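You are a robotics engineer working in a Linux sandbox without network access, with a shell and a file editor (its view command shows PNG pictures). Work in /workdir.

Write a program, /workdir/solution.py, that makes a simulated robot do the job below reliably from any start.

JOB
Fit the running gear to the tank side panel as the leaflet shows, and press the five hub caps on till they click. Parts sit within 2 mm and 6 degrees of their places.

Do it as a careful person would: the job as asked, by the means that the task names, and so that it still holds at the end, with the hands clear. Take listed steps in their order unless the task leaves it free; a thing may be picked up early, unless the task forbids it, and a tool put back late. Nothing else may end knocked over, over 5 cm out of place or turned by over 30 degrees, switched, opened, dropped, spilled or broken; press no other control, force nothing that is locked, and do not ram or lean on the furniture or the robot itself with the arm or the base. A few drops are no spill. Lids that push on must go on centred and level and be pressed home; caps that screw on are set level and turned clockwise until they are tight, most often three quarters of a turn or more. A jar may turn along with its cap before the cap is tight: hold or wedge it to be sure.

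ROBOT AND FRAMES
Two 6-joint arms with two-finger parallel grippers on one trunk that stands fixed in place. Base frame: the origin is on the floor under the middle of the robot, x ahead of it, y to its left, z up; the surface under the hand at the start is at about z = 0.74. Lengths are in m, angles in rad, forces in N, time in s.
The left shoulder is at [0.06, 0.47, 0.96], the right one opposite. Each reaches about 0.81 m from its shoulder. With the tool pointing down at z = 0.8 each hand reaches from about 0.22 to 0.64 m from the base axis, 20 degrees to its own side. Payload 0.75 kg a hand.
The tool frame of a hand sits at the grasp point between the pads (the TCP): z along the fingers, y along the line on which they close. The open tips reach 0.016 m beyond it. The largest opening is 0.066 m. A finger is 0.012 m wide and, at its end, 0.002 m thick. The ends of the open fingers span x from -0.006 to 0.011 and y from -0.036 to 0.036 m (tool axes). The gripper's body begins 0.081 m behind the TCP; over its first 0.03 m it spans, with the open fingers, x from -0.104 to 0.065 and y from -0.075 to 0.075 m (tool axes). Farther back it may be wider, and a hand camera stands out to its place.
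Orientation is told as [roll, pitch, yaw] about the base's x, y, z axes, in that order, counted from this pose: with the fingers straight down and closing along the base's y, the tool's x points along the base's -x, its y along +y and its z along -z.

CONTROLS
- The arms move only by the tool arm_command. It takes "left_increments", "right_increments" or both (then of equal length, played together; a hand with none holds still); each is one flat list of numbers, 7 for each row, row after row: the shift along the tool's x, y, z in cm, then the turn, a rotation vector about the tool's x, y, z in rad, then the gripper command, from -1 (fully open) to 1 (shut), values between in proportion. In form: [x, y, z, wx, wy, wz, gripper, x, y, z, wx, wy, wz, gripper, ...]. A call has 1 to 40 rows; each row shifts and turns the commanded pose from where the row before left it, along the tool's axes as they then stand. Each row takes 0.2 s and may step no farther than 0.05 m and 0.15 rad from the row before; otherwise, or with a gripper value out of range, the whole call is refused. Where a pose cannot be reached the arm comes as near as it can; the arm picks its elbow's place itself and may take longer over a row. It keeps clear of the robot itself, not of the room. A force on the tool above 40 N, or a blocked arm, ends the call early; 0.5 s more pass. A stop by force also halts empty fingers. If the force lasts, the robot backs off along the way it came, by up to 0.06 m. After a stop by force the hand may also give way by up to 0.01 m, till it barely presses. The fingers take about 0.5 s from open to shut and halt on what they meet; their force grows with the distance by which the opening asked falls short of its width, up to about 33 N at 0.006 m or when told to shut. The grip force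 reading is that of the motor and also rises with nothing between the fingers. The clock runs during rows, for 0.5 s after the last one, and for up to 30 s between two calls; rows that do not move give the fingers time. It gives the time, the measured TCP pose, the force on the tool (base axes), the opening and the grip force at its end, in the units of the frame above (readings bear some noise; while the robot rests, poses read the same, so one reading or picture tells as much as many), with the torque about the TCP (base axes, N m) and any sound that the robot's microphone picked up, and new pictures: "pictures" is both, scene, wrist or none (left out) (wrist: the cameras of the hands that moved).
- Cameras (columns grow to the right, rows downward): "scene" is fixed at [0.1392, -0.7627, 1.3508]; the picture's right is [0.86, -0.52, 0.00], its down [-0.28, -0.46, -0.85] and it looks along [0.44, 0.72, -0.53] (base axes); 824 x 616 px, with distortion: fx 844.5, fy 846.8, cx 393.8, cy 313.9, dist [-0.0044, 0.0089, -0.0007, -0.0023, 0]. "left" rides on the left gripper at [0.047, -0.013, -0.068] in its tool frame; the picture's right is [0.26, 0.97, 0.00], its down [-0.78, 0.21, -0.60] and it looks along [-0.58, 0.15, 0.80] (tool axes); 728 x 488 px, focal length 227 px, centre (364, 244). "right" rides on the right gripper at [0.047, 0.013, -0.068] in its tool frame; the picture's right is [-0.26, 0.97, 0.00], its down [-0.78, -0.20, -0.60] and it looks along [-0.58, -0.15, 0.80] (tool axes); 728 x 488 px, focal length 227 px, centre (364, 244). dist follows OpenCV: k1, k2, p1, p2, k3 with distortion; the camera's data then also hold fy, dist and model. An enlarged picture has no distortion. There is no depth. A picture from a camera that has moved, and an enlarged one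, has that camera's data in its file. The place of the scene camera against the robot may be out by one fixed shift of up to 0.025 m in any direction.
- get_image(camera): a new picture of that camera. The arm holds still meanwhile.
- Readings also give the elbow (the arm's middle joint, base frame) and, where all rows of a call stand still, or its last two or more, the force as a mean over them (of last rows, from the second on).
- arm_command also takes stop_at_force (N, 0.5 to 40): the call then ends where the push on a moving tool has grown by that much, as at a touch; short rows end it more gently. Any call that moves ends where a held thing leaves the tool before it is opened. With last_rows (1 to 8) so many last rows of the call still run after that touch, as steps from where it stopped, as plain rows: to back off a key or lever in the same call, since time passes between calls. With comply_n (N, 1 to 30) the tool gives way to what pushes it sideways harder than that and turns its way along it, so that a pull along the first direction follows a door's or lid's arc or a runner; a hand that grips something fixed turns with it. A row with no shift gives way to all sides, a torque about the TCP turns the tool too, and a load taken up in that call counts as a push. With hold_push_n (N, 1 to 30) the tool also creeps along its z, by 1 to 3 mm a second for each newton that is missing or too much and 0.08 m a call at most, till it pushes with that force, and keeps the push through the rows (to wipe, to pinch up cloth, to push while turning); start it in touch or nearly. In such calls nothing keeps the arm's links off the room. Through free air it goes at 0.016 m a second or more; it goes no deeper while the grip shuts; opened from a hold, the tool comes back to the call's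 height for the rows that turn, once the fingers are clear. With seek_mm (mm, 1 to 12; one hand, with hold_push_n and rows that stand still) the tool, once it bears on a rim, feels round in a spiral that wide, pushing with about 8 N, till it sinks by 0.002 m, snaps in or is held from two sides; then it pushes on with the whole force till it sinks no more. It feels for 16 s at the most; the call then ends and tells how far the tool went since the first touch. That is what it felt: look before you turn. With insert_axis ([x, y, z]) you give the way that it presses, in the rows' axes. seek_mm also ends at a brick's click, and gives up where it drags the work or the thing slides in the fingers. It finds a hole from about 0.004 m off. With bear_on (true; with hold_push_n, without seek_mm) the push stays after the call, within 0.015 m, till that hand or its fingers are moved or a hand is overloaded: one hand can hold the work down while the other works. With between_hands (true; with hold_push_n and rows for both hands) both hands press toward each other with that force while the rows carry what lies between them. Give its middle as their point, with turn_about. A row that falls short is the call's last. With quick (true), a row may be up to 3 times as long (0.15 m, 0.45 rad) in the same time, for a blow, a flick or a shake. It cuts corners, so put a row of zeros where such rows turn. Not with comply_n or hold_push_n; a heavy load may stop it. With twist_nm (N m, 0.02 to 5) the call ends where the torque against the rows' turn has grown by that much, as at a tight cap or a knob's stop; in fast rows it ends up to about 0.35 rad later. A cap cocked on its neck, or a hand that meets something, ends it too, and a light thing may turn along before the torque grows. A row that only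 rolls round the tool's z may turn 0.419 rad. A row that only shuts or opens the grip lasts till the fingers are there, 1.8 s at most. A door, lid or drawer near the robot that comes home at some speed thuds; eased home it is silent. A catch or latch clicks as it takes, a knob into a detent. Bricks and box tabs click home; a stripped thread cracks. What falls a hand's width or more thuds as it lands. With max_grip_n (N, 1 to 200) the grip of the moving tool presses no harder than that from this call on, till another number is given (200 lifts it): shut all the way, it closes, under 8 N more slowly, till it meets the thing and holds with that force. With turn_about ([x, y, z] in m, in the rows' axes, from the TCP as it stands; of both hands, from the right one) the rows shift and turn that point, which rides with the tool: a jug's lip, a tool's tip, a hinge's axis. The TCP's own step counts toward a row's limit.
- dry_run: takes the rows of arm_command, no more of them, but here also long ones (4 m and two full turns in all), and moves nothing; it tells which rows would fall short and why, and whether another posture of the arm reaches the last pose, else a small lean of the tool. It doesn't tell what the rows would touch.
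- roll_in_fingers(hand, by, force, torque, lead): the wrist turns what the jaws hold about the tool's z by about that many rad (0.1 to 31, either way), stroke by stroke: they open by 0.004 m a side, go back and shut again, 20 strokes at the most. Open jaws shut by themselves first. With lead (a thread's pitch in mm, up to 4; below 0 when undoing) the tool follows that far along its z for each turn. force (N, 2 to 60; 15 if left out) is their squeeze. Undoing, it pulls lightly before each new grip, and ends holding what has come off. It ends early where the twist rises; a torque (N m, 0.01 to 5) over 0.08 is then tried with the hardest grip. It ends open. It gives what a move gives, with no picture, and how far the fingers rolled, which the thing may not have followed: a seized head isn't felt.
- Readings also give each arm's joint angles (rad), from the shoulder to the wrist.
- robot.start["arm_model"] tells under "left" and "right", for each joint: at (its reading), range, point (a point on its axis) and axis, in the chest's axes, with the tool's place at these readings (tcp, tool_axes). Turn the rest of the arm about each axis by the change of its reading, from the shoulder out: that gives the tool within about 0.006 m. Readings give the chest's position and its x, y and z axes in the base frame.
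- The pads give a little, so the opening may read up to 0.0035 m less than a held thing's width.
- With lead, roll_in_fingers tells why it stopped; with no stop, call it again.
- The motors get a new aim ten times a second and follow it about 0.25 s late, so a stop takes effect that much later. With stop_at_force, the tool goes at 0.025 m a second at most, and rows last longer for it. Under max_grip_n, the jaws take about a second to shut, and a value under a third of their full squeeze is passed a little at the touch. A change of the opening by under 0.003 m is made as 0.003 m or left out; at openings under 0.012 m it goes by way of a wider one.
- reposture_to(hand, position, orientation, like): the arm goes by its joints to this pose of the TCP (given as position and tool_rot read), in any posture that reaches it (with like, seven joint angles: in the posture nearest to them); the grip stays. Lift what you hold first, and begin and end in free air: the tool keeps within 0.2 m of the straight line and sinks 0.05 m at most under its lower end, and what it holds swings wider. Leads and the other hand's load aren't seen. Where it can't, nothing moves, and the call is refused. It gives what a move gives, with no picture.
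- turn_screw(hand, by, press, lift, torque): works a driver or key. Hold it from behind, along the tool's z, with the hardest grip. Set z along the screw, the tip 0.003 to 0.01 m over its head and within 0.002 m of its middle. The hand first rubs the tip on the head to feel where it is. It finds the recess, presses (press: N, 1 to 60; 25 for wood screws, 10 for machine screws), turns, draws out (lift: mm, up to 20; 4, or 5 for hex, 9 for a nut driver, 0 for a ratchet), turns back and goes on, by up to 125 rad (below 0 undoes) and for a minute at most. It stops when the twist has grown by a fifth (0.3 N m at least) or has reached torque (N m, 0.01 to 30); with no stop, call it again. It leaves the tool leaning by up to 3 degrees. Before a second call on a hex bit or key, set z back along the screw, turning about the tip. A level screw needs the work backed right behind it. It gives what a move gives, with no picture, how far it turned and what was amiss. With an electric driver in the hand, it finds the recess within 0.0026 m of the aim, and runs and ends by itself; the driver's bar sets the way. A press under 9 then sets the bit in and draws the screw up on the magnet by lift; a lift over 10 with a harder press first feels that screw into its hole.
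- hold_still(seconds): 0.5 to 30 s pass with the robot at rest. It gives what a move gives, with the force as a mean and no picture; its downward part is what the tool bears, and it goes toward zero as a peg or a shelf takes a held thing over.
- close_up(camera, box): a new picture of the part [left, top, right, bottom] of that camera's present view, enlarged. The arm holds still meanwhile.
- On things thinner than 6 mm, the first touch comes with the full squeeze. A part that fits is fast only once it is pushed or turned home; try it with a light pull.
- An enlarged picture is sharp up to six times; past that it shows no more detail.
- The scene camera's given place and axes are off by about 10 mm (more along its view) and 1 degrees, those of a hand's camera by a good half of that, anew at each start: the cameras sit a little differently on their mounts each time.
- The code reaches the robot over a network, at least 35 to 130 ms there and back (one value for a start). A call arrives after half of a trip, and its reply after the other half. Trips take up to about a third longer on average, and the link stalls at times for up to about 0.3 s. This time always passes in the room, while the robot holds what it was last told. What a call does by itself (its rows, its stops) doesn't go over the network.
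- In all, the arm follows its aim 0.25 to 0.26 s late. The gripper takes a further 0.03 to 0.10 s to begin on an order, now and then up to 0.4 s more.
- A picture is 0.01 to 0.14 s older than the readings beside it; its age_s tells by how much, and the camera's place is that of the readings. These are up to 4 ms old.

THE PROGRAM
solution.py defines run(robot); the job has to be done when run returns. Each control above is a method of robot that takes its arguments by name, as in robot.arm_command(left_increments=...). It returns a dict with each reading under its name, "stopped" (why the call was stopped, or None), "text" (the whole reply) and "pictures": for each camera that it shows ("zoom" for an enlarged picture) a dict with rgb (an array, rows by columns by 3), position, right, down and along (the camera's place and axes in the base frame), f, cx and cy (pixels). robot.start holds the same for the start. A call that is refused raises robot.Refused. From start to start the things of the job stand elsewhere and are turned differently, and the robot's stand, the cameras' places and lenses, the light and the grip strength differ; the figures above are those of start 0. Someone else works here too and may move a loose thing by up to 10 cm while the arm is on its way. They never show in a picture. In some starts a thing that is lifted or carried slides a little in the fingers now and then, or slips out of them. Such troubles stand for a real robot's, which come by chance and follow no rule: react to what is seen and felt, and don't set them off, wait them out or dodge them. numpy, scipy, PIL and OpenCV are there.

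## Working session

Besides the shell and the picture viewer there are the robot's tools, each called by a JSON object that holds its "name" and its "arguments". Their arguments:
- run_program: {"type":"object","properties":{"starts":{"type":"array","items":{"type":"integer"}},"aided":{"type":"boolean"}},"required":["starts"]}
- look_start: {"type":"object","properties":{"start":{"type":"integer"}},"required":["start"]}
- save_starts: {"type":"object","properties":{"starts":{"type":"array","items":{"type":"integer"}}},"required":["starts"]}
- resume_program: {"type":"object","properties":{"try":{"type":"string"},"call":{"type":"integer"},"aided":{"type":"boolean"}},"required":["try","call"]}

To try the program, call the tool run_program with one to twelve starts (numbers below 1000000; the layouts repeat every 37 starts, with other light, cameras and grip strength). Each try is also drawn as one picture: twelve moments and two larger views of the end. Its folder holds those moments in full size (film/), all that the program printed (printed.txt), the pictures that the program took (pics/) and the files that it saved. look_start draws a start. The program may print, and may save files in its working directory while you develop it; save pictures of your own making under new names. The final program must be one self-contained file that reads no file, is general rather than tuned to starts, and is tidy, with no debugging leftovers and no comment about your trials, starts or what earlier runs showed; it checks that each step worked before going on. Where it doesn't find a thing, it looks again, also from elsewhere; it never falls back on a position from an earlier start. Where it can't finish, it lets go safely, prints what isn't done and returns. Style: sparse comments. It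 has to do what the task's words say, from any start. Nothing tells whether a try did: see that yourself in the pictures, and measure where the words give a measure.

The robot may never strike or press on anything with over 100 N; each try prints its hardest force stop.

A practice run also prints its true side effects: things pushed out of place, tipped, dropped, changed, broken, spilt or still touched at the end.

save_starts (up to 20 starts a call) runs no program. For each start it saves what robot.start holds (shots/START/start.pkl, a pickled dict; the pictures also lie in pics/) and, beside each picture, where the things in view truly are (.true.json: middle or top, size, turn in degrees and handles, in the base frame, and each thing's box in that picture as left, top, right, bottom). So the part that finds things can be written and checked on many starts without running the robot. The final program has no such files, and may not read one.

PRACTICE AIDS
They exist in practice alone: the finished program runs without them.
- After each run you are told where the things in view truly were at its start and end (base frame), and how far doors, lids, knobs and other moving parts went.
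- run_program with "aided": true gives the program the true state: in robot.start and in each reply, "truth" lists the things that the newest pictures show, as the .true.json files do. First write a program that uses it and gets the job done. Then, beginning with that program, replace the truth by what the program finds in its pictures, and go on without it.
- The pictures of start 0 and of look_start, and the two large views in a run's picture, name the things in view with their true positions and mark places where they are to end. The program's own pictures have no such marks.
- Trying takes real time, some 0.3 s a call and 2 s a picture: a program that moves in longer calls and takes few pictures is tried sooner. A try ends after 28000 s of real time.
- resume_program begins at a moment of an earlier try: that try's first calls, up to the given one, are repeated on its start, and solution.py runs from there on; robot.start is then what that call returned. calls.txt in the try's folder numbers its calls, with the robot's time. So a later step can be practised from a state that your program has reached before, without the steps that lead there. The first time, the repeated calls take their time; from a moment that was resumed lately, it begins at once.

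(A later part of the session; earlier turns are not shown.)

```bash
cd /workdir/dev; cat src/e_arm.py src/f_bench.py
```

```text
# ---------------------------------------------------------------- arms

class Arm:
    """One arm with its camera. It learns its own errors from every picture that the grid has fixed."""
    PLAY = np.array([1.5, 0, 0, 0, 1.0, 0]) * 1e-3
    DRAG = np.array([0, 30, 25, 0, 0, 0]) * 1e-3
    STILL = np.array([0.5, 1.0, 2.0, 2.0, 2.0, 2.0]) * 1e-3
    # base shift, joint offsets, joint sag, camera shift, camera turn
    DOUBT = np.r_[0.3, 0.3, 0.002, [0.03] * 6, [0.02] * 6, 0.005, 0.005, 0.008, [0.008] * 3]
    NOISE = np.repeat([0.8 * MM, 0.003], 3)

    def __init__(self, robot, name):
        start = robot.start
        self.robot, self.name = robot, name
        self.chain = Chain(start['arm_model'][name], np.array(start['chest position']))
        self.side = np.sign(self.chain.shoulder[1])
        self.note(start)
        picture = start['pictures'][name]
        camera = pose(orthonormal([picture['right'], picture['down'], picture['along']]), picture['position'])
        self.mount = self.nominal = np.linalg.inv(self.chain.tool(self.reading)) @ camera
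        self.expected = np.r_[0, 0, -TABLE_HEIGHT - BOARD_THICKNESS, np.zeros(18)]
        self.errors, self.spread = self.expected.copy(), np.diag(self.DOUBT ** 2)
        self.fixes = []
        self.command, self.goal = self.reading.copy(), self.reading.copy()
        self.way, self.bias, self.residual, self.trust = np.zeros(6), np.zeros(6), np.zeros(6), 0.0
        self.opening, self.held, self.heard = OPENING, None, ''
        self.synced = False

    def note(self, reply):
        self.reply = reply
        self.reading = self.chain.from_readings(reply[self.name + '_joint angles'])
        self.width = reply[self.name + '_width']

    def predict(self, q, errors=None):
        e = self.errors if errors is None else errors
        return pose(p=e[:3]) @ self.chain.tool(q + e[3:9] + e[9:15] * self.chain.load(q))

    def solve(self, T):
        e = self.errors
        bare = self.chain.solve(pose(p=-e[:3]) @ T) - e[3:9]
        return bare - e[9:15] * self.chain.load(bare - e[9:15] * self.chain.load(bare))

    def mounting(self, errors):
        return self.nominal @ pose(expm(errors[18:]), errors[15:18])

    def sensitivity(self, q):
        cameras = [self.predict(q, e) @ self.mounting(e) for e in self.errors + np.r_[np.zeros((1, 21)), 1e-5 * np.eye(21)]]
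        return cameras[0], np.stack([difference(cameras[0], T) / 1e-5 for T in cameras[1:]], -1)

    def calibrate(self):
        q, cameras = (np.array(column) for column in zip(*self.fixes))
        for _ in range(2):
            T, J = self.sensitivity(q)
            error = difference(T, cameras) / self.NOISE
            weight = 1 / (1 + norm(error) / 8)
            J = (J / self.NOISE[:, None] * weight[:, None, None]).reshape(-1, 21)
            self.spread = np.linalg.inv(J.T @ J + np.diag(self.DOUBT ** -2))
            self.errors = self.errors + self.spread @ (J.T @ (error * weight[:, None]).ravel()
                                                       + (self.expected - self.errors) / self.DOUBT ** 2)
        self.mount = self.mounting(self.errors)

    def move_origin(self, by):
        self.errors[:3] -= by
        self.expected[:3] -= by
        self.fixes = [(q, shifted(camera, -by)) for q, camera in self.fixes]

    @property
    def joints(self):
        return self.reading + self.residual

    @property
    def tool(self):
        return self.predict(self.joints)

    @property
    def shoulder(self):
        return self.chain.shoulder + self.errors[:3]

    @property
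    def load(self):
        """The held part, in the tool's frame."""
        return self.held.moved(self.mount)

    def outward(self, place, lean=0.0, azimuth=0.0):
        """A tool pose that faces away from the shoulder. The place is in the robot's frame, as for the left arm."""
        place = np.multiply(place, (1, self.side, 1))
        x, y, _ = place - self.chain.shoulder
        return shifted(leaning(np.arctan2(y, x) + azimuth * self.side, lean), place + self.errors[:3])

    def mask(self, view):
        tool = view.T @ np.linalg.inv(self.mount)
        for side in (1, -1):
            if self.held is None or side * self.mount[1, 3] > self.width / 2:
                hide(view, apply(tool, finger_points(self.width, side, np.linspace(-0.081, TIP, 20))), 1 * MM if self.held else 2.5 * MM)
        return view

    def look(self, free=True):
        """Takes a picture and learns from it where the hand is. A hand that bears on something teaches nothing."""
        picture = self.robot.get_image(camera=self.name)['pictures'][self.name]
        view = View(picture, self.tool @ self.mount)
        J = self.sensitivity(self.reading)[1][:3]
        guess = view.T  #D
        localise(view, min(9 * MM + 3 * np.sqrt(np.trace(J @ self.spread @ J.T)), 0.05))
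        LOG.append(('look', self.name, self.reading.copy(), guess, view.T, view.fixed, self.width, self.robot.count))  #D
        if view.fixed:
            if free and all(np.abs(q - self.reading).max() > 0.1 for q, _ in self.fixes):
                self.fixes.append((self.reading, view.T))
                self.calibrate()
            self.residual = self.solve(view.T @ np.linalg.inv(self.mount)) - self.reading
        return self.mask(view)

    def close_up(self, view, point, radius):
        """An enlarged picture round a point, taken from where the view was taken."""
        half = np.clip(radius * view.f / view.depth(point) / view.size[1], 1 / 12, 1 / 2) * view.size
        corner = np.clip(view.pixels(point) - half, 0, view.size - 2 * half)
        box = [int(v) for v in np.r_[corner, corner + 2 * half]]
        zoom = View(self.robot.close_up(camera=self.name, box=box)['pictures']['zoom'], view.T)
        zoom.fixed = view.fixed
        LOG.append(('zoom', self.name, view.T, view.fixed, self.width, self.robot.count))  #D
        return self.mask(zoom)

    def sync(self):
        """Tells the motors a pose outright, so that the steps that follow start from a known one."""
        T = self.chain.tool(self.reading)
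        orientation = Rotation.from_matrix(T[:3, :3] @ np.diag([-1.0, 1, -1])).as_euler('xyz')
        command = self.reading
        try:
            self.note(self.robot.reposture_to(hand=self.name, position=T[:3, 3].tolist(), orientation=orientation.tolist(),
                                              like=list(self.reply[self.name + '_joint angles'])))
        except self.robot.Refused:
            return
        LOG.append(('sync', self.name, command, self.reading.copy(), self.reply['text']))  #D
        self.restart(command, True)

    def restart(self, command, synced):
        self.command, self.goal, self.synced = command, self.joints, synced
        self.way, self.bias, self.trust = np.zeros(6), np.zeros(6), 0.0

    def send(self, commands, stride=0.04, rest=1, **options):
        """Plays joint commands as rows; tells whether all of them ran."""
        poses = [self.chain.tool(self.command)]
        for a, b in zip([self.command] + commands, commands):
            probe = self.chain.tool(np.linspace(a, b, 9))
            steps = difference(probe[:-1], probe[1:])
            count = 8 * max(norm(steps[:, :3]).max() / stride, norm(steps[:, 3:]).max() / 0.12, np.abs(b - a).max() / 1.6)
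            poses += list(self.chain.tool(np.linspace(a, b, int(count) + 2)[1:]))
        poses += poses[-1:] * rest
        grip = float(np.clip(1 - 2 * self.opening / OPENING, -1, 1))
        steps = np.linalg.inv(poses[:-1]) @ np.array(poses[1:])
        rows = np.c_[100 * steps[:, :3, 3], logm(steps[:, :3, :3]), np.full(len(steps), grip)]
        self.heard = ''
        for first in range(0, len(rows), 40):
            self.note(self.robot.arm_command(**{self.name + '_increments': rows[first:first + 40].ravel().tolist()}, **options))
            self.heard += self.reply['text']
            if self.reply['stopped']:
                say('STOPPED', self.name, self.reply['stopped'])  #D
                self.restart(self.reading, False)
                return False
        self.command = ([self.command] + commands)[-1]
        return True

    def follow(self, path, trust=1.0, **options):
        """Moves through joint targets. Each command leads its joint by the play, so that the joint does not trail.

        The trust tells how much of the error that is left afterwards is made up for in the next move.
        """
        error = self.trust * (self.joints - self.goal)
        self.bias, self.goal, self.trust = self.bias - error, self.goal + error, trust
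        commands = []
        for q in path:
            moving = np.abs(q - self.goal) > self.STILL
            way = np.where(moving, np.sign(q - self.goal), self.way)
            if np.abs(q - self.goal).max() > 0.02 and np.any(way != self.way):
                commands.append(self.goal + self.lead(self.goal, way))
            self.goal, self.way = q, way
            commands.append(q + self.lead(q, way))
        was = self.reading  #D
        done = self.send(commands, **options)
        LOG.append(('move', self.name, was, self.command.copy(), self.way.copy(), self.reading.copy(), self.goal.copy(), self.chain.load(self.goal), done))  #D
        return done

    def line(self, goal, trust=0.5, **options):
        start = self.predict(self.goal)
        step = difference(start, goal)
        shares = np.linspace(0, 1, int(norm(step[:3]) / 0.02) + 2)[1:, None]
        return self.follow(list(self.solve(pose(expm(shares * step[3:]) @ start[:3, :3], start[:3, 3] + shares * step[:3]))),
                           trust, **options)

    def grip(self, opening):
        self.opening = min(opening, OPENING)
        self.send([], rest=3)

    def lead(self, q, way):
        load = self.chain.load(q)
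        return self.bias + way * self.PLAY + np.where(way * load < 0, way * self.DRAG * np.abs(load), 0)


# ---------------------------------------------------------------- the bench, and planning on it

PITCH_STEP = np.radians(4.5)
PITCHES = np.arange(80) * PITCH_STEP
LEANS = np.arange(-12, 13) * PITCH_STEP
AZIMUTHS = np.radians(np.arange(0, 360, 10.0))
STANCES = leaning(AZIMUTHS[:, None], LEANS)
LEAFLET_SLOPE = np.radians(20)
HOVER = 0.05
CARRY_HEIGHT = 0.058


def strain(q, stretch=0.38):
    """How awkward a posture is; infinite where the arm cannot be trusted to hold it."""
    waist, lift, elbow, roll, pitch, spin = np.moveaxis(np.abs(q), -1, 0)
    able = (elbow > stretch) & (elbow < 2.5) & (lift < 1.4) & (waist < 1.6) & (roll < 1.9) & (pitch > 0.3) & (pitch < 2.05) & (spin < 2.9)
    cost = 0.3 * roll + 0.35 * spin + np.maximum([2.5 * (0.8 - elbow), 2.5 * (0.6 - pitch), pitch - 1.7, 20 * (lift - 1.33)], 0).sum(0)
    return np.where(able, cost, np.inf)


def grasps(part, shallow=0.0, ahead=0.0):
    """Tool poses that would grip a part, by azimuth and lean, and the way up from them."""
    kind = part.kind
    if abs(part.axis[2]) < 0.64:
        up = unit(UP - part.axis * part.axis[2])
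        frame, depth = np.c_[part.axis, np.cross(up, part.axis), up], 5.5 * MM
    else:
        up = part.axis * np.sign(part.axis[2])
        frame, depth = swing(UP, up), kind.height / 2 - (3.5 if kind.height > 0.015 else 2.3) * MM
    tips = np.c_[3 * MM * (1 + np.clip(LEANS / 0.5, -1, 1)), 0 * LEANS, TIP + 0 * LEANS]
    tips += ahead * np.sin(LEANS)[:, None] * np.c_[np.cos(LEANS), 0 * LEANS, -np.sin(LEANS)]
    return pose(frame, part.middle - (depth - shallow) * up) @ STANCES @ pose(p=-tips), up


def pitch_of(axis):
    """How far the fingers lean against a part's axis, which is given in the tool's frame."""
    return np.arctan2(-axis[..., 0], -axis[..., 2])


def pitch_index(pitch):
    return np.rint(pitch / PITCH_STEP).astype(int) % len(PITCHES)


def opening_for(kind, slack=0.013):
    return min(2 * kind.radius + slack, OPENING)


class Bench:
    """What is known to stand on the table."""

    def __init__(self):
        self.leaflet = np.array([BOARD_HALF[0], 0, -BOARD_THICKNESS]), np.array([1.0, 0, 0])
        self.boxes = [(np.eye(4), np.r_[BOARD_HALF + 0.06, 0.045])]
        self.pins, self.loose, self.mounted = [], [], []

    def from_things(self, points, skip):
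        least, most = points.min(0) - 0.06, points.max(0) + 0.06
        gaps = [outside(*(np.abs(apply(np.linalg.inv(frame), points)) - half).T) for frame, half in self.boxes]
        gaps += [thing.distance(points) for thing in self.pins + self.loose + self.mounted
                 if thing is not skip and np.all((thing.middle > least) & (thing.middle < most))]
        return np.min(gaps, 0)

    def distance(self, points, skip=None):
        x, y, z = np.moveaxis(points, -1, 0)
        gap = np.minimum(z + BOARD_THICKNESS, outside(np.abs(x) - BOARD_HALF[0], np.abs(y) - BOARD_HALF[1], z))
        foot, back = self.leaflet
        face = (foot - points) @ (back * np.cos(LEAFLET_SLOPE) - UP * np.sin(LEAFLET_SLOPE))
        gap = np.minimum(gap, outside(face - 4 * MM, z - 0.27))
        low = z < 0.08
        if low.any():
            gap[low] = np.minimum(gap[low], self.from_things(points[low], skip))
        return gap

    def room(self, arm, tools, opening, skip=None, laden=False):
        points, need = hand_points(opening, arm.mount[:3, 3])
        if laden:
            points = np.r_[points, arm.load.rim(), [arm.load.foot]]
            need = np.pad(need, (0, len(points) - len(need)))
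        return (self.distance(apply(tools, points), skip) - need).min(-1)

    def rate(self, arm, tools, opening, skip=None, up=UP, extra=0.0):
        """Cost of each tool pose, which the hand is to reach in a straight line."""
        cost = extra + np.zeros(tools.shape[:-2])
        able = np.isfinite(cost)
        cost[able] += np.maximum(strain(arm.solve(tools[able])), strain(arm.solve(shifted(tools[able], HOVER * up)), 0.3))
        able = np.isfinite(cost)
        if able.any():
            room = np.minimum(*(self.room(arm, shifted(tools[able], height * up), opening, skip) for height in (0, 0.012)))
            cost[able] += np.where(room < -3 * MM, np.inf, 2.5 * np.exp(-np.maximum(room, -3 * MM) / (1.5 * MM)))
        return cost + 0.8 * angle_between(tools[..., :3, 2], -UP) ** 2

    def route(self, arm, goal):
        """Joint targets that lead to the goal, arched as far as is needed to stay clear."""
        t = np.linspace(0, 1, 13)[:, None]
        line = arm.goal + t * (goal - arm.goal)
        paths = [line + np.sin(np.pi * t) * np.array([0, -lift, fold, 0, 0, 0])
                 for lift, fold in ((0, 0), (0.03, 0.01), (0.06, 0.03), (0.15, 0.15), (0.3, 0.4), (0.5, 0.6))]
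        rooms = np.array([self.room(arm, arm.predict(path), arm.width, laden=bool(arm.held)) for path in paths])
        wanted = min(0.02, rooms[0, 0], rooms[0, -1]) - 2 * MM
        return list(paths[np.argmax(np.minimum(rooms.min(1), wanted))][1:])

    def vantage(self, arms, point, distance, slant=UP):
        """The arm and tool pose from which a point shows just above the gap between the fingers."""
        choices = []
        for arm in arms:
            camera = arm.mount[:3, 3]
            sight = camera + distance * unit(np.array([0.012, 0, TIP]) - camera)
            tools = shifted(STANCES, point).reshape(-1, 4, 4) @ pose(p=-sight)
            cost = strain(arm.solve(tools)) + 2 * angle_between(tools[:, :3, :3] @ unit(camera - sight), slant)
            able = np.isfinite(cost)
            cost[able] += np.where(self.room(arm, tools[able], OPENING) < 0.008, np.inf, 0)
            choices.append((cost.min(), arm, tools[cost.argmin()]))
        cost, arm, tool = min(choices, key=lambda choice: choice[0])
        return (arm, tool) if np.isfinite(cost) else (None, None)


class Plan:
    """What it costs to get a part to its seat, for each hand and each pitch at which it may hold the part.

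    A part that cannot go there at once is set down on the mat (upright, on its side or upside down) and taken anew.
    """
    RELAY = 2.5
    # penalty, share of the part's height by which the grip is shallower, reach beyond its middle, slack in the opening
    VARIANTS = (0, 0, 0, 0.016), (1.5, 0, 0.005, 0.009), (1.5, 0.2, 0, 0.016), (3, 0.2, 0.005, 0.009)

    def __init__(self, bench, arms, part, seat):
        self.bench, self.arms, self.part, self.seat, self.spots = bench, arms, part, seat, None
        self.slides = (0,) if part.kind is CAP else (0, 0.005, 0.01)
        self.direct = {arm: np.full(len(PITCHES), np.inf) for arm in arms}
        for arm in arms:
            self.direct[arm][pitch_index(LEANS)] = self.mounting(arm, grasps(seat)[0]).min((0, 1))
        self.onward, self.crosswise = dict(self.direct), dict.fromkeys(arms, np.inf)

    def mounting(self, arm, tools):
        """Cost of bringing the part home in these tool poses, by how far it is left to slide down its pin."""
        return np.array([1.5 * self.bench.rate(arm, shifted(tools, slide * UP), opening_for(self.part.kind), self.part) + 200 * slide
                         for slide in self.slides])

    def add_relays(self):
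        if self.spots is not None:
            return
        kind = self.part.kind
        spots = np.array(list(itertools.product(np.arange(-0.105, 0.12, 0.05), np.arange(-0.33, 0.34, 0.06), (0,))))
        free = self.bench.from_things(spots + 0.005 * UP, self.part) - kind.radius
        self.spots, crowding = spots[free > 0.015], np.exp(-free[free > 0.015] / 0.03)
        self.table = {arm: np.array([self.bench.rate(arm, grasps(Part(kind, spot))[0], opening_for(kind), self.part) + cost
                                     for spot, cost in zip(self.spots, crowding)]) for arm in self.arms}
        axes = np.c_[-np.sin(PITCHES), 0 * PITCHES, -np.cos(PITCHES)]
        for _ in range(4):
            upright, ahead, inverted, behind = np.min([[(self.table[arm] + self.onward[arm][pitch_index(LEANS + k * np.pi / 2)]).min(2).T
                                                        for k in range(4)] for arm in self.arms], 0)
            lying = np.minimum(ahead, np.roll(behind, len(AZIMUTHS) // 2, 0))
            self.resting = self.RELAY + np.array(np.broadcast_arrays(upright.min(0), lying, inverted.min(0)))
            for arm in self.arms:
                self.onward[arm] = np.minimum(self.direct[arm], [self.setting_down(arm, axis).min() for axis in axes])
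                self.crosswise[arm] = self.setting_down(arm, np.array([0, 1.0, 0])).min()

    def setting_down(self, arm, axis):
        """Cost by spot and stance for a part held with this axis, which may still have to fall into its rest."""
        x, y, z = np.moveaxis(STANCES[..., :3, :3] @ axis, -1, 0)
        tilt = np.arccos(np.clip(z, -1, 1))
        rest, heading = np.rint(tilt / (np.pi / 2)).astype(int), np.rint(np.arctan2(y, x) / AZIMUTHS[1]).astype(int)
        fall = (tilt - rest * np.pi / 2) / np.radians(np.where((rest == 0) & (self.part.kind is CAP), 32, 13))
        later = np.moveaxis(self.resting[rest, heading], -1, 0)
        return self.table[arm] + np.minimum(later, 100) + 3 * fall ** 2 + 100 * (np.abs(fall) > 1)

    def grasp(self):
        """The cost, arm, tool pose, way up and opening of the best grasp."""
        kind, best = self.part.kind, (np.inf, None, None, None, None)
        for penalty, shallow, ahead, slack in self.VARIANTS:
            tools, up = grasps(self.part, shallow * kind.height, ahead)
            tools = tools.reshape(-1, 4, 4)
            axis = self.part.axis @ tools[:, :3, :3]
            skew = np.abs(axis[:, 1])
            for arm in self.arms:
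                onward = np.where(skew < 0.2, self.onward[arm][pitch_index(pitch_of(axis))], self.crosswise[arm] + 2)
                onward += 8 * skew * np.sqrt(np.maximum(1 - skew ** 2, 0)) + penalty
                opening = opening_for(kind, slack + (3 * MM if abs(self.part.axis[2]) < 0.64 and slack < 0.01 else 0))
                cost = self.bench.rate(arm, tools, opening, self.part, up, np.where(onward < best[0] - 1, onward, np.inf))
                if cost.min() < best[0]:
                    best = cost.min(), arm, tools[cost.argmin()], up, opening
        if self.spots is None and not best[0] < min(cost.min() for cost in self.direct.values()) + self.RELAY + 4:
            self.add_relays()
            return self.grasp()
        return best

    def mount(self, arm):
        """The cost of mounting the held part at once, the tool pose that seats it, and how far it is left to slide."""
        load = arm.load
        tools = pose(p=self.seat.foot) @ turn(2, np.radians(np.arange(0, 360, 5.0))) @ pose(swing(load.axis, UP)) @ pose(p=-load.foot)
        cost = self.mounting(arm, tools)
        slide, azimuth = np.unravel_index(cost.argmin(), cost.shape)
        return cost.min() if abs(load.axis[1]) < 0.2 else np.inf, tools[azimuth], self.slides[slide]

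    def relay(self, arm):
        """The cost of going by way of the mat, and the tool pose that sets the held part down there."""
        self.add_relays()
        cost = self.setting_down(arm, arm.load.axis)
        spot, azimuth, lean = np.unravel_index(cost.argmin(), cost.shape)
        stance = STANCES[azimuth, lean]
        part = arm.load.moved(stance)
        tips = apply(stance, finger_points(arm.width, 1, np.array([TIP])))[:, 2].min()
        return cost.min(), shifted(stance, self.spots[spot] - np.r_[part.middle[:2], min(part.lowest, tips - 0.5 * MM)])
```

```bash
cd /workdir/dev; cat src/g_hands.py src/x_test3.py src/z_dev.py ld.py sh.py t19.py t16.py; ls ../runs | tail -40
```

```text
# ---------------------------------------------------------------- handling parts

class Hands:
    """Both arms; one works while the other waits aside."""
    # joint stiffness, N m per rad
    STIFFNESS = np.array([43.0, 265, 227, 10, 37, 10])

    def __init__(self, robot):
        self.bench = Bench()
        self.arms = [Arm(robot, name) for name in ('left', 'right')]
        self.parked = set()

    def park(self, arm):
        if arm not in self.parked:
            self.travel(arm, arm.outward((0.26, 0.4, 1.02)), alone=False)
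            self.parked.add(arm)

    def travel(self, arm, tool, alone=True):
        for other in self.arms:
            if alone and other is not arm:
                self.park(other)
        self.parked.discard(arm)
        for _ in range(3):
            if not arm.synced:
                arm.sync()
            if arm.follow(self.bench.route(arm, arm.solve(tool)), trust=0.3) or arm.held:
                return

    def rise(self, arm, up=UP):
        """Draws the hand straight back till it and its load are above all that is on the bench."""
        tool = arm.predict(arm.goal)
        lowest = min(arm.load.moved(tool).lowest if arm.held else 1, apply(tool, TIP * UP)[2])
        if up[2] < 0.99:
            tool, lowest = shifted(tool, 0.015 * up), lowest + 0.015 * up[2]
            arm.line(tool)
        if lowest < CARRY_HEIGHT - 5 * MM:
            arm.line(shifted(tool, (CARRY_HEIGHT - lowest) * UP), trust=0.3)

    def measure(self, arm, view, part, doubt):
        zoom = arm.close_up(view, part.middle, part.kind.radius + 0.012)
        return fit([zoom], [part], np.repeat(doubt, (3, 2)))

    def check_load(self, arm, free=True):
        """Looks where the held part is now, in the hand and over the bench."""
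        if arm.width < 1.2 * arm.held.kind.radius:
            arm.held = None
            raise Setback('the part has left the fingers')
        view = arm.look(free)
        expected = arm.held.moved(view.T)
        zoom = arm.close_up(view, expected.middle, expected.kind.radius + 0.012)
        part, share = fit([zoom], [expected], np.repeat((1.5 * MM, 0.04), (3, 2)), 1)
        if share < 0.6:
            part, share = fit([zoom], [expected], np.repeat((4 * MM, 0.25), (3, 2)), 6)
        arm.held = part.moved(np.linalg.inv(view.T))
        say('  load', arm.load.middle * 1e3, np.degrees([pitch_of(arm.load.axis), arm.load.axis[1]]), 'share %.2f' % share, view.fixed, 'w %.1f' % (arm.width * 1e3), 'at', part.foot * 1e3, 'tilt %.1f' % np.degrees(part.tilt), '#', arm.robot.count)  #D
        LOG.append(('load', arm.name, part.kind.name, part.foot, part.axis, share, arm.robot.count))  #D
        return part

    def pick(self, plan):
        part = plan.part
        cost, arm, tool, up, opening = plan.grasp()
        if arm is None:
            raise Setback('no grasp can be reached')
        say('pick', part.kind.name, part.middle * 1e3, part.axis, arm.name, 'cost %.1f' % cost, 'pitch', np.degrees(pitch_of(part.axis @ tool[:3, :3])), arm.solve(tool), '#', arm.robot.count)  #D
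        arm.opening = opening
        planned = part.middle
        self.travel(arm, shifted(tool, 0.02 * up + 0.035 * UP))
        for height in (0.02, 0.008, 0):
            view = arm.look()
            seen, share = self.measure(arm, view, part, (2 * MM, 0.02))
            say('  seen', (seen.middle - part.middle) * 1e3, 'share %.2f' % share, view.fixed, 'tool off', difference(shifted(tool, part.middle - planned), arm.tool)[:3] * 1e3)  #D
            if share < 0.45:
                self.rise(arm)
                raise Setback('the part is no longer there')
            part.foot = part.foot + (seen.middle - part.middle) * (1, 1, 0)
            arm.line(shifted(tool, part.middle - planned + height * up))
        view = arm.look()
        say('  grip', difference(shifted(tool, part.middle - planned), arm.tool) * 1e3)  #D
        arm.trust = 0.0
        held = part.moved(np.linalg.inv(arm.tool))
        arm.grip(0)
        axis = held.axis if abs(held.axis[1]) > 0.5 else unit(held.axis * (1, 0, 1))
        arm.held = Part(part.kind, held.middle * (1, 0, 1) - axis * part.kind.height / 2, axis).moved(np.linalg.inv(arm.mount))
        self.bench.loose.remove(part)
        self.rise(arm, up)
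        self.check_load(arm)
        return arm

    def release(self, arm):
        part = arm.held.moved(arm.tool @ arm.mount)
        arm.held = None
        arm.grip(opening_for(part.kind))
        self.rise(arm)
        return part

    def set_down(self, arm, tool):
        say('set down', arm.name, arm.load.moved(tool).middle * 1e3, arm.load.moved(tool).axis, arm.solve(tool), '#', arm.robot.count)  #D
        self.travel(arm, shifted(tool, CARRY_HEIGHT * UP))
        for height in (0.012, 0):
            self.check_load(arm)
            tips = apply(tool, finger_points(arm.width, 1, np.array([TIP])))[:, 2].min()
            arm.line(shifted(tool, (height - min(arm.load.moved(tool).lowest, tips)) * UP), trust=0.5 * (height > 0))
        return self.release(arm)

    def aim(self, arm, tool, foot):
        """The tool pose, near the given one, that holds the load upright with its foot at a point."""
        R = swing(tool[:3, :3] @ arm.load.axis, UP) @ tool[:3, :3]
        return pose(R, foot - R @ arm.load.foot)

    def line_up(self, arm, tool, pin):
        """Brings the held part down step by step till it hangs just over the pin."""
        top = pin.foot + pin.kind.height * UP
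        self.travel(arm, self.aim(arm, tool, top + 0.022 * UP))
        for height in (10, 5, 2.5, 1.5, 9, 5, 2.5, 1.5, 9, 5, 2.5, 1.5):
            part = self.check_load(arm)
            off = part.foot - top
            say('  over', off * 1e3)  #D
            if off[2] < 6 * MM and norm(off[:2]) < 0.8 * MM and part.tilt < 0.025:
                return
            arm.line(self.aim(arm, tool, top + height * MM * UP))

    def push(self, arm, force):
        """Lets the motors press down through the held part."""
        point = arm.load.moved(arm.chain.tool(arm.reading)).foot
        return arm.chain.torques(arm.reading, point, -force * UP) / self.STIFFNESS
def run(robot):
    robot=Tap(robot)
    try: go(robot)
    finally: robot.dump()
K={'final':COVER,'drive':DRIVE,'small':IDLER,'rubber-tyred':RUBBER,'steel-rimmed':STEEL,'hub':CAP}
PINS=[(DRIVE_PIN,80.6,168.7)]+[(AXLE,56.4,y) for y in(116.3,62.3,8,-56.2,-112.2)]+[(IDLER_PIN,80.8,-168.7)]
def go(robot):
    H=Hands(robot);B=H.bench;arms=H.arms
    T0=robot.start['truth']
    b=np.array([t for t in T0 if 'board' in t['name']][0]['centre'])*[1,1,0]
    LOG.append(('truth',T0,b))
    for a in arms: a.move_origin(b)
    for a in arms:
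        for p,lean,da in (((.38,.28,.96),0,0),((.42,.36,.94),-.1,.45),((.36,.14,.95),.1,-.3)):
            H.travel(a,a.outward(p,lean,da));v=a.look()
        for p in ((-.1,.3),(.1,.3),(.1,.1),(-.1,.1)):
            o,T=B.vantage([a],np.r_[p,0]*[1,a.side,1],.2)
            if o: H.travel(a,T);a.look()
    B.leaflet=(np.array([.19,0,-.008]),np.array([1.,0,0]))
    B.boxes=[(pose(p=(.076,0,0)),np.array([.034,.203,.005])),(pose(p=(.064,0,0)),np.array([.016,.135,.009]))]
    B.pins=[Part(k,(x/1e3,y/1e3,0)) for k,x,y in PINS]
    for t in T0:
        k=K.get(t['name'].split()[0])
        if not k: continue
        p=np.array(t['centre'])-b-[0,0,.748];tl=np.radians(t['tilt'])
        e=np.abs(p[:2])-BOARD_HALF;i=e.argmax();o=np.eye(3)[i]*np.sign(p[i])
        ax=UP*np.cos(tl)+o*np.sin(tl)
        B.loose.append(Part(k,p-ax*k.height/2,ax))
    steps=[(COVER,0,4),(DRIVE,0,14),(IDLER,6,11),(RUBBER,1,9),(RUBBER,5,9),(STEEL,2,9),(STEEL,3,9),(STEEL,4,9)]+[(CAP,i,31) for i in range(1,6)]
    for k,i,z in steps:
        pin=B.pins[i];seat=Part(k,pin.foot+[0,0,z/1e3])
        p=min([p for p in B.loose if p.kind is k],key=lambda p:norm(p.foot-seat.foot))
        try:
          for n in range(3):
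            plan=Plan(B,arms,p,seat);arm=H.pick(plan)
            cost,tool,slide=plan.mount(arm)
            if cost>plan.onward[arm][pitch_index(pitch_of(arm.load.axis))]+3:
                p=H.set_down(arm,plan.relay(arm)[1]);p=Part(k,p.middle*[1,1,0]);B.loose.append(p);continue
            say('mount',k.name,i,'cost %.1f'%cost,slide,arm.solve(tool))
            H.line_up(arm,tool,pin)
            arm.line(H.aim(arm,tool,seat.foot+slide*UP),trust=0)
            q=H.check_load(arm,False);say('  down',(q.foot-seat.foot)*1e3,arm.reply[arm.name+'_contact_force'],[l for l in arm.heard.split('\n') if 'sound' in l or 'click' in l])
            if k is CAP:
                c0=arm.command.copy()
                for F in (5,10,15,20,25,30):
                    ok=arm.send([c0+H.push(arm,F)],rest=2);r=arm.reply;rd=arm.reading
                    LOG.append(('press',arm.name,F,arm.command.copy(),rd.copy(),r[arm.name+'_contact_force'],r[arm.name+'_wrist_torque']))
                    extra={a:b for a,b in r.items() if not a.startswith(('left','right','chest','text','pictures','truth','time'))}
                    q=H.check_load(arm,False);say('  press',F,(q.foot-seat.foot)*1e3,r[arm.name+'_contact_force'],extra)
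                    if not ok: break
                if ok: arm.send([c0])
            H.release(arm);B.mounted.append(seat)
            v=arm.look();q,sh=H.measure(arm,v,seat,(2*MM,.05));say('  SEATED',(q.foot-seat.foot)*1e3,'tilt %.1f'%np.degrees(q.tilt),'%.2f'%sh)
            break
        except Setback as e: say('SETBACK',e)
    for a in arms: H.park(a)
import pickle, time
LOG = []
_out = open('log.txt', 'w')
np.set_printoptions(suppress=True, linewidth=200, precision=2)
def say(*a):
    print(*a, file=_out, flush=True)
class Tap:
    """dev only: counts calls and keeps the replies without pictures"""
    def __init__(s, robot):
        s.r = robot; s.start = robot.start; s.Refused = robot.Refused; s.count = 0; s.calls = []; s.truth = robot.start.get('truth')
    def __getattr__(s, name):
        def call(**kw):
            r = getattr(s.r, name)(**kw)
            s.count += 1
            keep = dict(r); keep['pictures'] = {k: {a: b for a, b in v.items() if a != 'rgb'} for k, v in (r.get('pictures') or {}).items()}
            s.calls.append((name, kw, keep))
            if r.get('truth'): s.truth = r['truth']
            return r
        return call
    def dump(s):
        st = dict(s.start); st['pictures'] = {k: {a: b for a, b in v.items() if a != 'rgb'} for k, v in st['pictures'].items()}
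        pickle.dump(dict(log=LOG, calls=s.calls, start=st), open('log.pkl', 'wb'))
import os,sys,pickle,glob,json,numpy as np,cv2
os.chdir('/tmp');sys.path.insert(0,'/workdir/dev')
def module(extra=''):
    src=''.join(open(f).read() for f in sorted(glob.glob('/workdir/dev/src/[a-h]_*.py')))+open('/workdir/dev/src/z_dev.py').read()+extra
    open('/tmp/_mod.py','w').write(src);sys.path.insert(0,'/tmp')
    import importlib,_mod;return importlib.reload(_mod)
def rundir(n): return sorted(glob.glob('/workdir/runs/%s*'%n))[0]
def load(n): return pickle.load(open(rundir(n)+'/log.pkl','rb'))
from mont import mont
def views(S,n,lo=0,hi=1e9,d=None):
    """yields (tag, view, arm, kind, width, guess)"""
    d=d or load(n);r=rundir(n);tag=None;out=[]
    F=sorted([f for f in glob.glob(r+'/pics/*.png') if '/000_' not in f],key=lambda f:int(os.path.basename(f).split('_')[0]))
    F=dict(zip([i+1 for i,c in enumerate(d['calls']) if c[2]['pictures']],F))
    for e in d['log']:
        if e[0]=='tag': tag=e[1:]
        if e[0] in('look','zoom'):
            k=e[-1];cam=e[1] if e[0]=='look' else 'zoom'
            pic=dict(d['calls'][k-1][2]['pictures'][cam])
            if not lo<=k<=hi: continue
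            f=[F[k]]
            pic['rgb']=cv2.imread(f[0])[...,::-1].copy()
            v=S.View(pic,e[4] if e[0]=='look' else e[2]);v.fixed=e[5] if e[0]=='look' else e[3]
            v.tag=tag;v.arm=e[1];v.kind=e[0];v.width=e[-2];v.guess=e[3] if e[0]=='look' else None;v.k=k
            out.append(v)
    return d,out
def draw(S,v,parts,im=None,gain=True):
    if im is None: im=np.clip(v.rgb[...,::-1].astype(float)**.75*4.3,0,255).astype(np.uint8).copy()
    for p in parts:
        uv,n,w=S.traced(v,p.kind,p.foot[None],p.axis[None])
        for q in uv[0][w[0]>0]: cv2.circle(im,tuple((q*16).astype(int)),18,(255,0,255),-1,cv2.LINE_AA,4)
    return im
RUNS=['011_start37','011_start42']+['012_start%d'%s for s in (38,49,51,61,68,69)]
# sh.py run k1 k2 ... : montage of the pictures of those calls with the logged fits
from ld import *
S=module()
n=sys.argv[1];ks=[int(a) for a in sys.argv[2:]];ims=[]
KN={k.name:k for k in(S.COVER,S.DRIVE,S.IDLER,S.RUBBER,S.STEEL,S.CAP,S.AXLE,S.DRIVE_PIN,S.IDLER_PIN)}
d=load(n)
for k in ks:
    V=views(S,n,k,k,d)[1]
    if not V: print('no picture',k);continue
    P=[S.Part(KN[e[2]],e[3],e[4]) for e in d['log'] if e[0]=='load' and e[-1]==k]
    im=draw(S,V[0],P);cv2.putText(im,str(k),(8,28),0,.9,(0,255,255),2);ims.append(im)
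mont(ims,'/tmp/m.png',min(len(ims),4 if len(ims)>6 else 3 if len(ims)!=4 else 2),480 if len(ims)>6 else 600)
from ld import *
import time,itertools
S=module();S.say=lambda *a:0
K={'final':S.COVER,'drive':S.DRIVE,'small':S.IDLER,'rubber-tyred':S.RUBBER,'steel-rimmed':S.STEEL,'hub':S.CAP}
PAL=np.array([(0,0,0),(255,120,0),(60,150,220),(0,200,0),(0,0,255),(200,200,200),(80,80,80),(255,0,255)],np.uint8)
def crop(v,p):
    c=v.pixels(p.middle);h=.05*v.f/v.depth(p.middle);M=np.array([[80/h,0,80-c[0]*80/h],[0,80/h,80-c[1]*80/h]])
    return np.hstack([cv2.warpAffine(i,M,(160,160),flags=cv2.INTER_NEAREST) for i in(v.rgb[...,::-1].copy(),PAL[S.colours(v)])])
ims=[];good={};bad=[]
for R in RUNS:
    d,V=views(S,R);_,T0,b=[e for e in d['log'] if e[0]=='truth'][0]
    M={e[1]:e[3] for e in d['log'] if e[0]=='cal'}
    V=[v for v in V if v.kind=='look' and v.fixed and v.tag[0] in('survey','lookout','hover')]
    for v in V:
        tool=v.T@np.linalg.inv(M[v.arm])
        for s in(1,-1):S.hide(v,S.apply(tool,S.finger_points(v.width,s,np.linspace(-.081,.016,20))),.0025)
    for a in('left','right'):
        W=[v for v in V if v.arm==a and v.tag[0]=='lookout'];o=np.rint(b/.05)*.05
        for v in W:v.T=S.shifted(v.T,o)
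        S.find_board(W)
        for v in W:v.T=S.shifted(v.T,-o)
    W=[v for v in V if v.tag[0]!='hover'];t0=time.time()
    P=S.find_panel(W);L=S.find_leaflet(W);t1=time.time()
    ims.append(np.clip(128+127*S.evidence(W,S.CHART+.004*S.UP,S.GREEN),0,255).astype(np.uint8)[150:280])
    for v in V:
        S.hide(v,S.apply(P,np.array([(x,y,z) for x,y in S.PLATE for z in(0,.009)])),.0005)
        if L is not None:S.hide(v,S.apply(L,np.array([(x,y,z) for x,z in((0,-.008),(.09,.25),(.19,-.008)) for y in np.linspace(-.215,.215,20)])),.001)
    if '68' in R:T0=T0+[dict(name='hub',centre=b+[-.008,-.136,.754],tilt=0)]
    TP=[(K[t['name'].split()[0]],np.array(t['centre'])-b-[0,0,.748],t['tilt']) for t in T0 if t['name'].split()[0] in K];best=np.zeros(len(TP));cnt=best*0;err=best*0
    for v in V:
        for sc,p in S.spot_parts(v,.35):
            j=[i for i,(k,c,tl) in enumerate(TP) if k is p.kind and S.norm((c-p.middle)[:2])<k.radius+.002]
            if j:
                if v.tag[0]!='hover':
                    cnt[j[0]]+=sc>.6
                    if sc>best[j[0]]:best[j[0]]=sc;err[j[0]]=S.norm((TP[j[0]][1]-p.middle)[:2])*1e3
            else: bad.append((sc,R,v.k,p.kind.name,np.round(p.foot[:2]*1e3),[k.name[:6] for k,c,tl in TP if S.norm((c-p.middle)[:2])<.04],crop(v,p)))
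    print('  ',' '.join('%s:%.2f/%d/%.0f'%(k.name[0],s,c,e) for (k,_,_),s,c,e in zip(TP,best,cnt,err)),'%.1fs %.2f/view'%(t1-t0,(time.time()-t1)/len(V)))
bad.sort(key=lambda x:-x[0]);print(len(bad),sum(x[0]>.6 for x in bad),sum(x[0]>.8 for x in bad));ims=[]
for x in bad[:36]:
    im=x[-1].copy();cv2.putText(im,'%.2f %s %s %d %s'%(x[0],x[3][:5],x[1][-2:],x[2],x[4]),(2,14),0,.45,(0,255,255));ims.append(im)
mont(ims,'/tmp/m.png',6)
from ld import *
import time
S=module()
K={'final':S.COVER,'drive':S.DRIVE,'small':S.IDLER,'rubber-tyred':S.RUBBER,'steel-rimmed':S.STEEL,'hub':S.CAP}
PINS=[(S.DRIVE_PIN,80.6,168.7)]+[(S.AXLE,56.4,y) for y in(116.3,62.3,8,-56.2,-112.2)]+[(S.IDLER_PIN,80.8,-168.7)]
class R: pass
for n in map(int,sys.argv[1:]):
    r=R();r.start=pickle.load(open('/workdir/shots/%d/start.pkl'%n,'rb'))
    T0=json.load(open(glob.glob('/workdir/shots/%d/pics/*scene.true.json'%n)[0]))
    T0=T0 if isinstance(T0,list) else T0['things']
    b=np.array([t for t in T0 if 'board' in t['name']][0]['centre'])*[1,1,0]
    arms=[S.Arm(r,k) for k in('left','right')]
    for a in arms:a.move_origin(b)
    B=S.Bench();B.leaflet=(np.array([.205,0,-.008]),np.array([1.,0,0]))
    B.boxes=[(S.pose(p=(.076,0,0)),np.array([.034,.203,.005])),(S.pose(p=(.064,0,0)),np.array([.016,.135,.009]))]
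    B.pins=[S.Part(k,(x/1e3,y/1e3,0)) for k,x,y in PINS]
    for t in T0:
        k=K.get(t['name'].split()[0])
        if not k: continue
        p=np.array(t['centre'])-b-[0,0,.748];tl=np.radians(t['tilt'])
        e=np.abs(p[:2])-S.BOARD_HALF;i=e.argmax();o=np.eye(3)[i]*np.sign(p[i])
        if t['tilt']>60:o=np.array([np.cos(n),np.sin(n),0])
        ax=S.UP*np.cos(tl)+o*np.sin(tl)
        B.loose.append(S.Part(k,p-ax*k.height/2,ax))
    steps=[(S.COVER,0,4),(S.DRIVE,0,14),(S.IDLER,6,11),(S.RUBBER,1,9),(S.RUBBER,5,9),(S.STEEL,2,9),(S.STEEL,3,9),(S.STEEL,4,9)]+[(S.CAP,i,31) for i in range(1,6)]
    out=[];t0=time.time()
    for k,i,z in steps:
        seat=S.Part(k,B.pins[i].foot+[0,0,z/1e3]);best=None
        c=[p for p in B.loose if p.kind is k]
        if not c: continue
        p=min(c,key=lambda p:S.norm(p.foot-seat.foot))
        P=S.Plan(B,arms,p,seat);cost,arm,tool,up=P.grasp()
        ph=S.pitch_of(p.axis@tool[:3,:3]);j=S.pitch_index(ph)
        out.append('%s%s%.0f%s'%(k.name[0],arm.name[0].upper(),cost,'' if P.direct[arm][j]<=P.onward[arm][j] else '*')+('(%d)'%np.degrees(p.tilt) if p.tilt>.1 else ''))
        B.loose.remove(p);B.mounted.append(seat)
    print(n,b[:2],' '.join(out),'%.0fs'%(time.time()-t0),flush=True)
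002_start1
004_start22
005_start0
006_start17
006_start22
007_start36
008_start18
009_start43
010_start54
011_start37
011_start42
012_start38
012_start49
012_start51
012_start61
012_start68
012_start69
013_start13
```

View /workdir/start0/pics/000_scene.png

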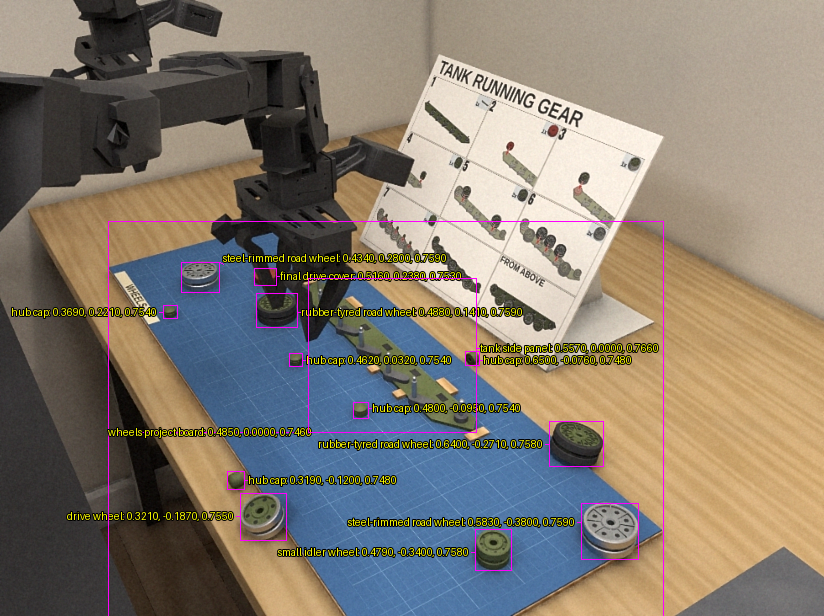

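```bash
cd /workdir/dev; cat src/x_test2.py; cat mont.py; head -c 2500 ../runs/013_start13/log.txt; ls ../runs/013_start13 | head; du -sh ../runs; df -h /workdir | tail -1
```

```text
def run(robot):
    robot=Tap(robot)
    try: go(robot)
    finally: robot.dump()
def go(robot):
    arms=[Arm(robot,n) for n in ('left','right')];B=Bench()
    T0=robot.start['truth']
    b=np.array([t for t in T0 if 'board' in t['name']][0]['centre'])*[1,1,0]
    LOG.append(('truth',T0,b))
    for a in arms:
        a.sync();a.move_origin(b)
    def T_of(a,p,lean,da=0):
        p=p+a.errors[:3];d=p-a.shoulder
        return pose(p=p)@leaning(np.arctan2(d[1],d[0])+da,lean)
    def park(o):
        if not getattr(o,'parked',0): o.follow(B.route(o,o.solve(T_of(o,np.array([.26,o.side*.4,1.02]),0))),trust=.3);o.parked=1
    def to(a,T):
        park([o for o in arms if o is not a][0]);a.parked=0
        a.follow(B.route(a,a.solve(T)),trust=.3)
    for a in arms: park(a)
    for a in arms:
        sg=a.side
        for p,lean,da in (((.38,.28,.96),0,0),((.42,.36,.94),-.1,.45),((.36,.14,.95),.1,-.3)):
            to(a,T_of(a,np.array(p)*[1,sg,1],lean,da*sg));LOG.append(('tag','lookout'));v=a.look()
            if not v.fixed: say('not fixed',p)
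    P=[(x,y,0) for y,xs in ((.34,(-.1,.1)),(.11,(.12,-.1)),(-.11,(-.1,.12)),(-.34,(.1,-.1))) for x in xs]
    for p in P:
        a,T=B.vantage(arms,np.array(p),.22)
        if a is None: say('no vantage',p);continue
        to(a,T);LOG.append(('tag','survey'));v=a.look();say(p,a.name,v.fixed,a.reading,T[:3,3]*1e3)
    things=[t for t in T0 if t.get('size',[1])[0]<.06]
    things.sort(key=lambda t:t['centre'][1])
    B.boxes=[(np.array([.076,0,0.01]),np.array([.035,.2,.027]))]
    B.loose=[Part(CAP if t['size'][0]<.02 else RUBBER,np.array(t['centre'])-b-[0,0,.748+t['size'][2]/2]) for t in things]
    for t in things:
        if t['tilt']<3 and np.random.rand()<.5: continue
        p=np.array(t['centre'])-b-[0,0,.748]
        a,T=B.vantage(arms,p,.145)
        if a is None: say('no vantage',p);continue
        to(a,T);LOG.append(('tag','hover',t));v=a.look();a.close_up(v,p,t['size'][0]/2+.012)
    for a in arms:
        o,T=B.vantage([a],np.array([.06,a.side*.1,.03]),.17)
        if o is None: continue
        to(a,T);LOG.append(('tag','panel'));v=a.look();a.close_up(v,np.array([.056,a.side*.114,.025]),.03)
        o,T=B.vantage([a],np.array([-.05,a.side*.2,0]),.2)
        to(a,T)
        for op in (.066,.04,.016):
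            a.opening=op;a.send([],rest=4);LOG.append(('tag','finger'));v=a.look();a.close_up(v,apply(a.tool,np.array([0,0,.005])),.035)
        a.opening=OPENING
        LOG.append(('cal',a.name,a.errors.copy(),a.mount.copy()))
import sys,cv2,numpy as np
def mont(files,out,cols=3,w=None):
    ims=[cv2.imread(f) if isinstance(f,str) else f for f in files]
    if w: ims=[cv2.resize(i,(w,int(i.shape[0]*w/i.shape[1])),interpolation=cv2.INTER_AREA) for i in ims]
    H=max(i.shape[0] for i in ims);W=max(i.shape[1] for i in ims)
    rows=(len(ims)+cols-1)//cols
    o=np.zeros((H*rows,W*cols,3),np.uint8)
    for k,i in enumerate(ims):
        o[k//cols*H:k//cols*H+i.shape[0],k%cols*W:k%cols*W+i.shape[1]]=i
    cv2.imwrite(out,o)
if __name__=='__main__':
    mont(sys.argv[4:],sys.argv[1],int(sys.argv[2]),int(sys.argv[3]) or None)
pick final drive cover [ 42. 269.   5.] [0. 0. 1.] left cost 1.9 pitch 7.016709298534876e-15 [-0.31  0.83  1.47 -0.08  0.86  0.04] # 32
  seen [0.1  1.06 0.66] share 0.89 True tool off [-1.19  2.88 56.17]
  seen [ 0.11 -0.02  0.44] share 0.84 True tool off [ 1.42  0.67 20.69]
  seen [0.02 0.02 0.4 ] share 0.80 True tool off [-0.65  1.27  7.5 ]
  grip [-0.56  1.18 -0.07 -0.21  4.49  2.43]
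  load [ 1.9  -0.11 12.61] [0.31 0.1 ] share 0.75 True w 32.2 at [ 43.1  269.33  57.38] tilt 0.2 # 48
mount final drive cover 0 cost 1.2 0.005 [-0.47  1.03  1.05 -0.07  1.07 -0.03]
  load [ 1.88 -0.19 12.75] [-0.14 -0.24] share 0.72 True w 32.2 at [ 80.36 168.14  55.  ] tilt 0.4 # 51
  over [-0.24 -0.56 21.  ]
  load [ 1.88 -0.19 12.79] [-0.51 -0.49] share 0.73 True w 32.2 at [ 81.08 167.78  45.34] tilt 0.8 # 54
  over [ 0.48 -0.92 11.34]
  load [ 1.9  -0.18 12.79] [-0.58 -0.56] share 0.78 True w 32.2 at [ 80.56 168.81  37.97] tilt 0.3 # 57
  over [-0.04  0.11  3.97]
  load [ 1.94 -0.18 12.75] [-0.64 -0.28] share 0.75 True w 32.2 at [ 80.41 168.53   9.98] tilt 0.5 # 60
  down [-0.19 -0.17  5.98] [2.8, -1.9, 1.9] []
  SEATED [-0.58  0.23  0.11] tilt 1.1 0.84
pick drive wheel [-10.  83.  10.] [0. 0. 1.] left cost 0.4 pitch 7.016709298534876e-15 [-0.71  0.97  1.19 -0.08  1.   -0.01] # 64
  seen [-0.11  0.54  0.24] share 0.93 True tool off [-0.91 -0.06 55.06]
  seen [ 0.02 -0.02  0.35] share 0.92 True tool off [-1.17  0.5  20.16]
  seen [-0.01  0.04  0.29] share 0.87 True tool off [-1.82  1.21  6.1 ]
  grip [-0.35  0.61 -1.44  3.54 -0.26 -2.92]
  load [ 2.5  -0.22  7.73] [-0.13  0.17] share 0.86 True w 38.8 at [-9.73 81.82 58.64] tilt 0.2 # 79
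mount drive wheel 0 cost 0.1 0 [-0.47  1.02  1.04 -0.07  1.11 -0.02]
  load [ 2.51 -0.2   7.74] [-0.1   0.09] share 0.84 True w 38.8 at [ 81.71 168.95  55.23] tilt 0.2 # 82
  over [ 1.11  0.25 21.23]
  load [ 2.51 -0.21  7.73] [-0.12  0.11] share 0.83 True w 38.8 at [ 81.75 168.9   44.5 ] tilt 0.3 # 85
  over [ 1.15  0.2  10.5 ]
  load [ 2.51 -0.21  7.73] [-0.1   0.12] share 0.82 True w 38.8 at [ 81.73 168.9   39.86] tilt 0.3 # 88
  over [1.13 0.2  5.86]
  load [ 2.51 -0.21  7.74] [-0.12  0.12] share 0.82 True w 38.8 at [ 80.39 168.31  36.26] tilt 0.2 # 91
  over [-0.21 -0.39  2.26]
  load [ 2.52 -0.21  7.72] [-0.1   0.08] share 0.82 True w 38.8 at [ 81.14 169.02  15.08] tilt 0.1 # 94
  down [0.54 0.32 1.08] [2.2, -0.8, 3.5] []
  SEATED [0.29 0.31 0.24] tilt 0.2 0.89
pick idler wheel [  18. -438.    2.] [0. 0. 1.] right cost 0.9 pitch 9.calls.txt
film
film.png
log.pkl
log.txt
pics
printed.txt
solution.py
1008M	../runs
/dev/vda        252G  2.8G   79G   4% /
```

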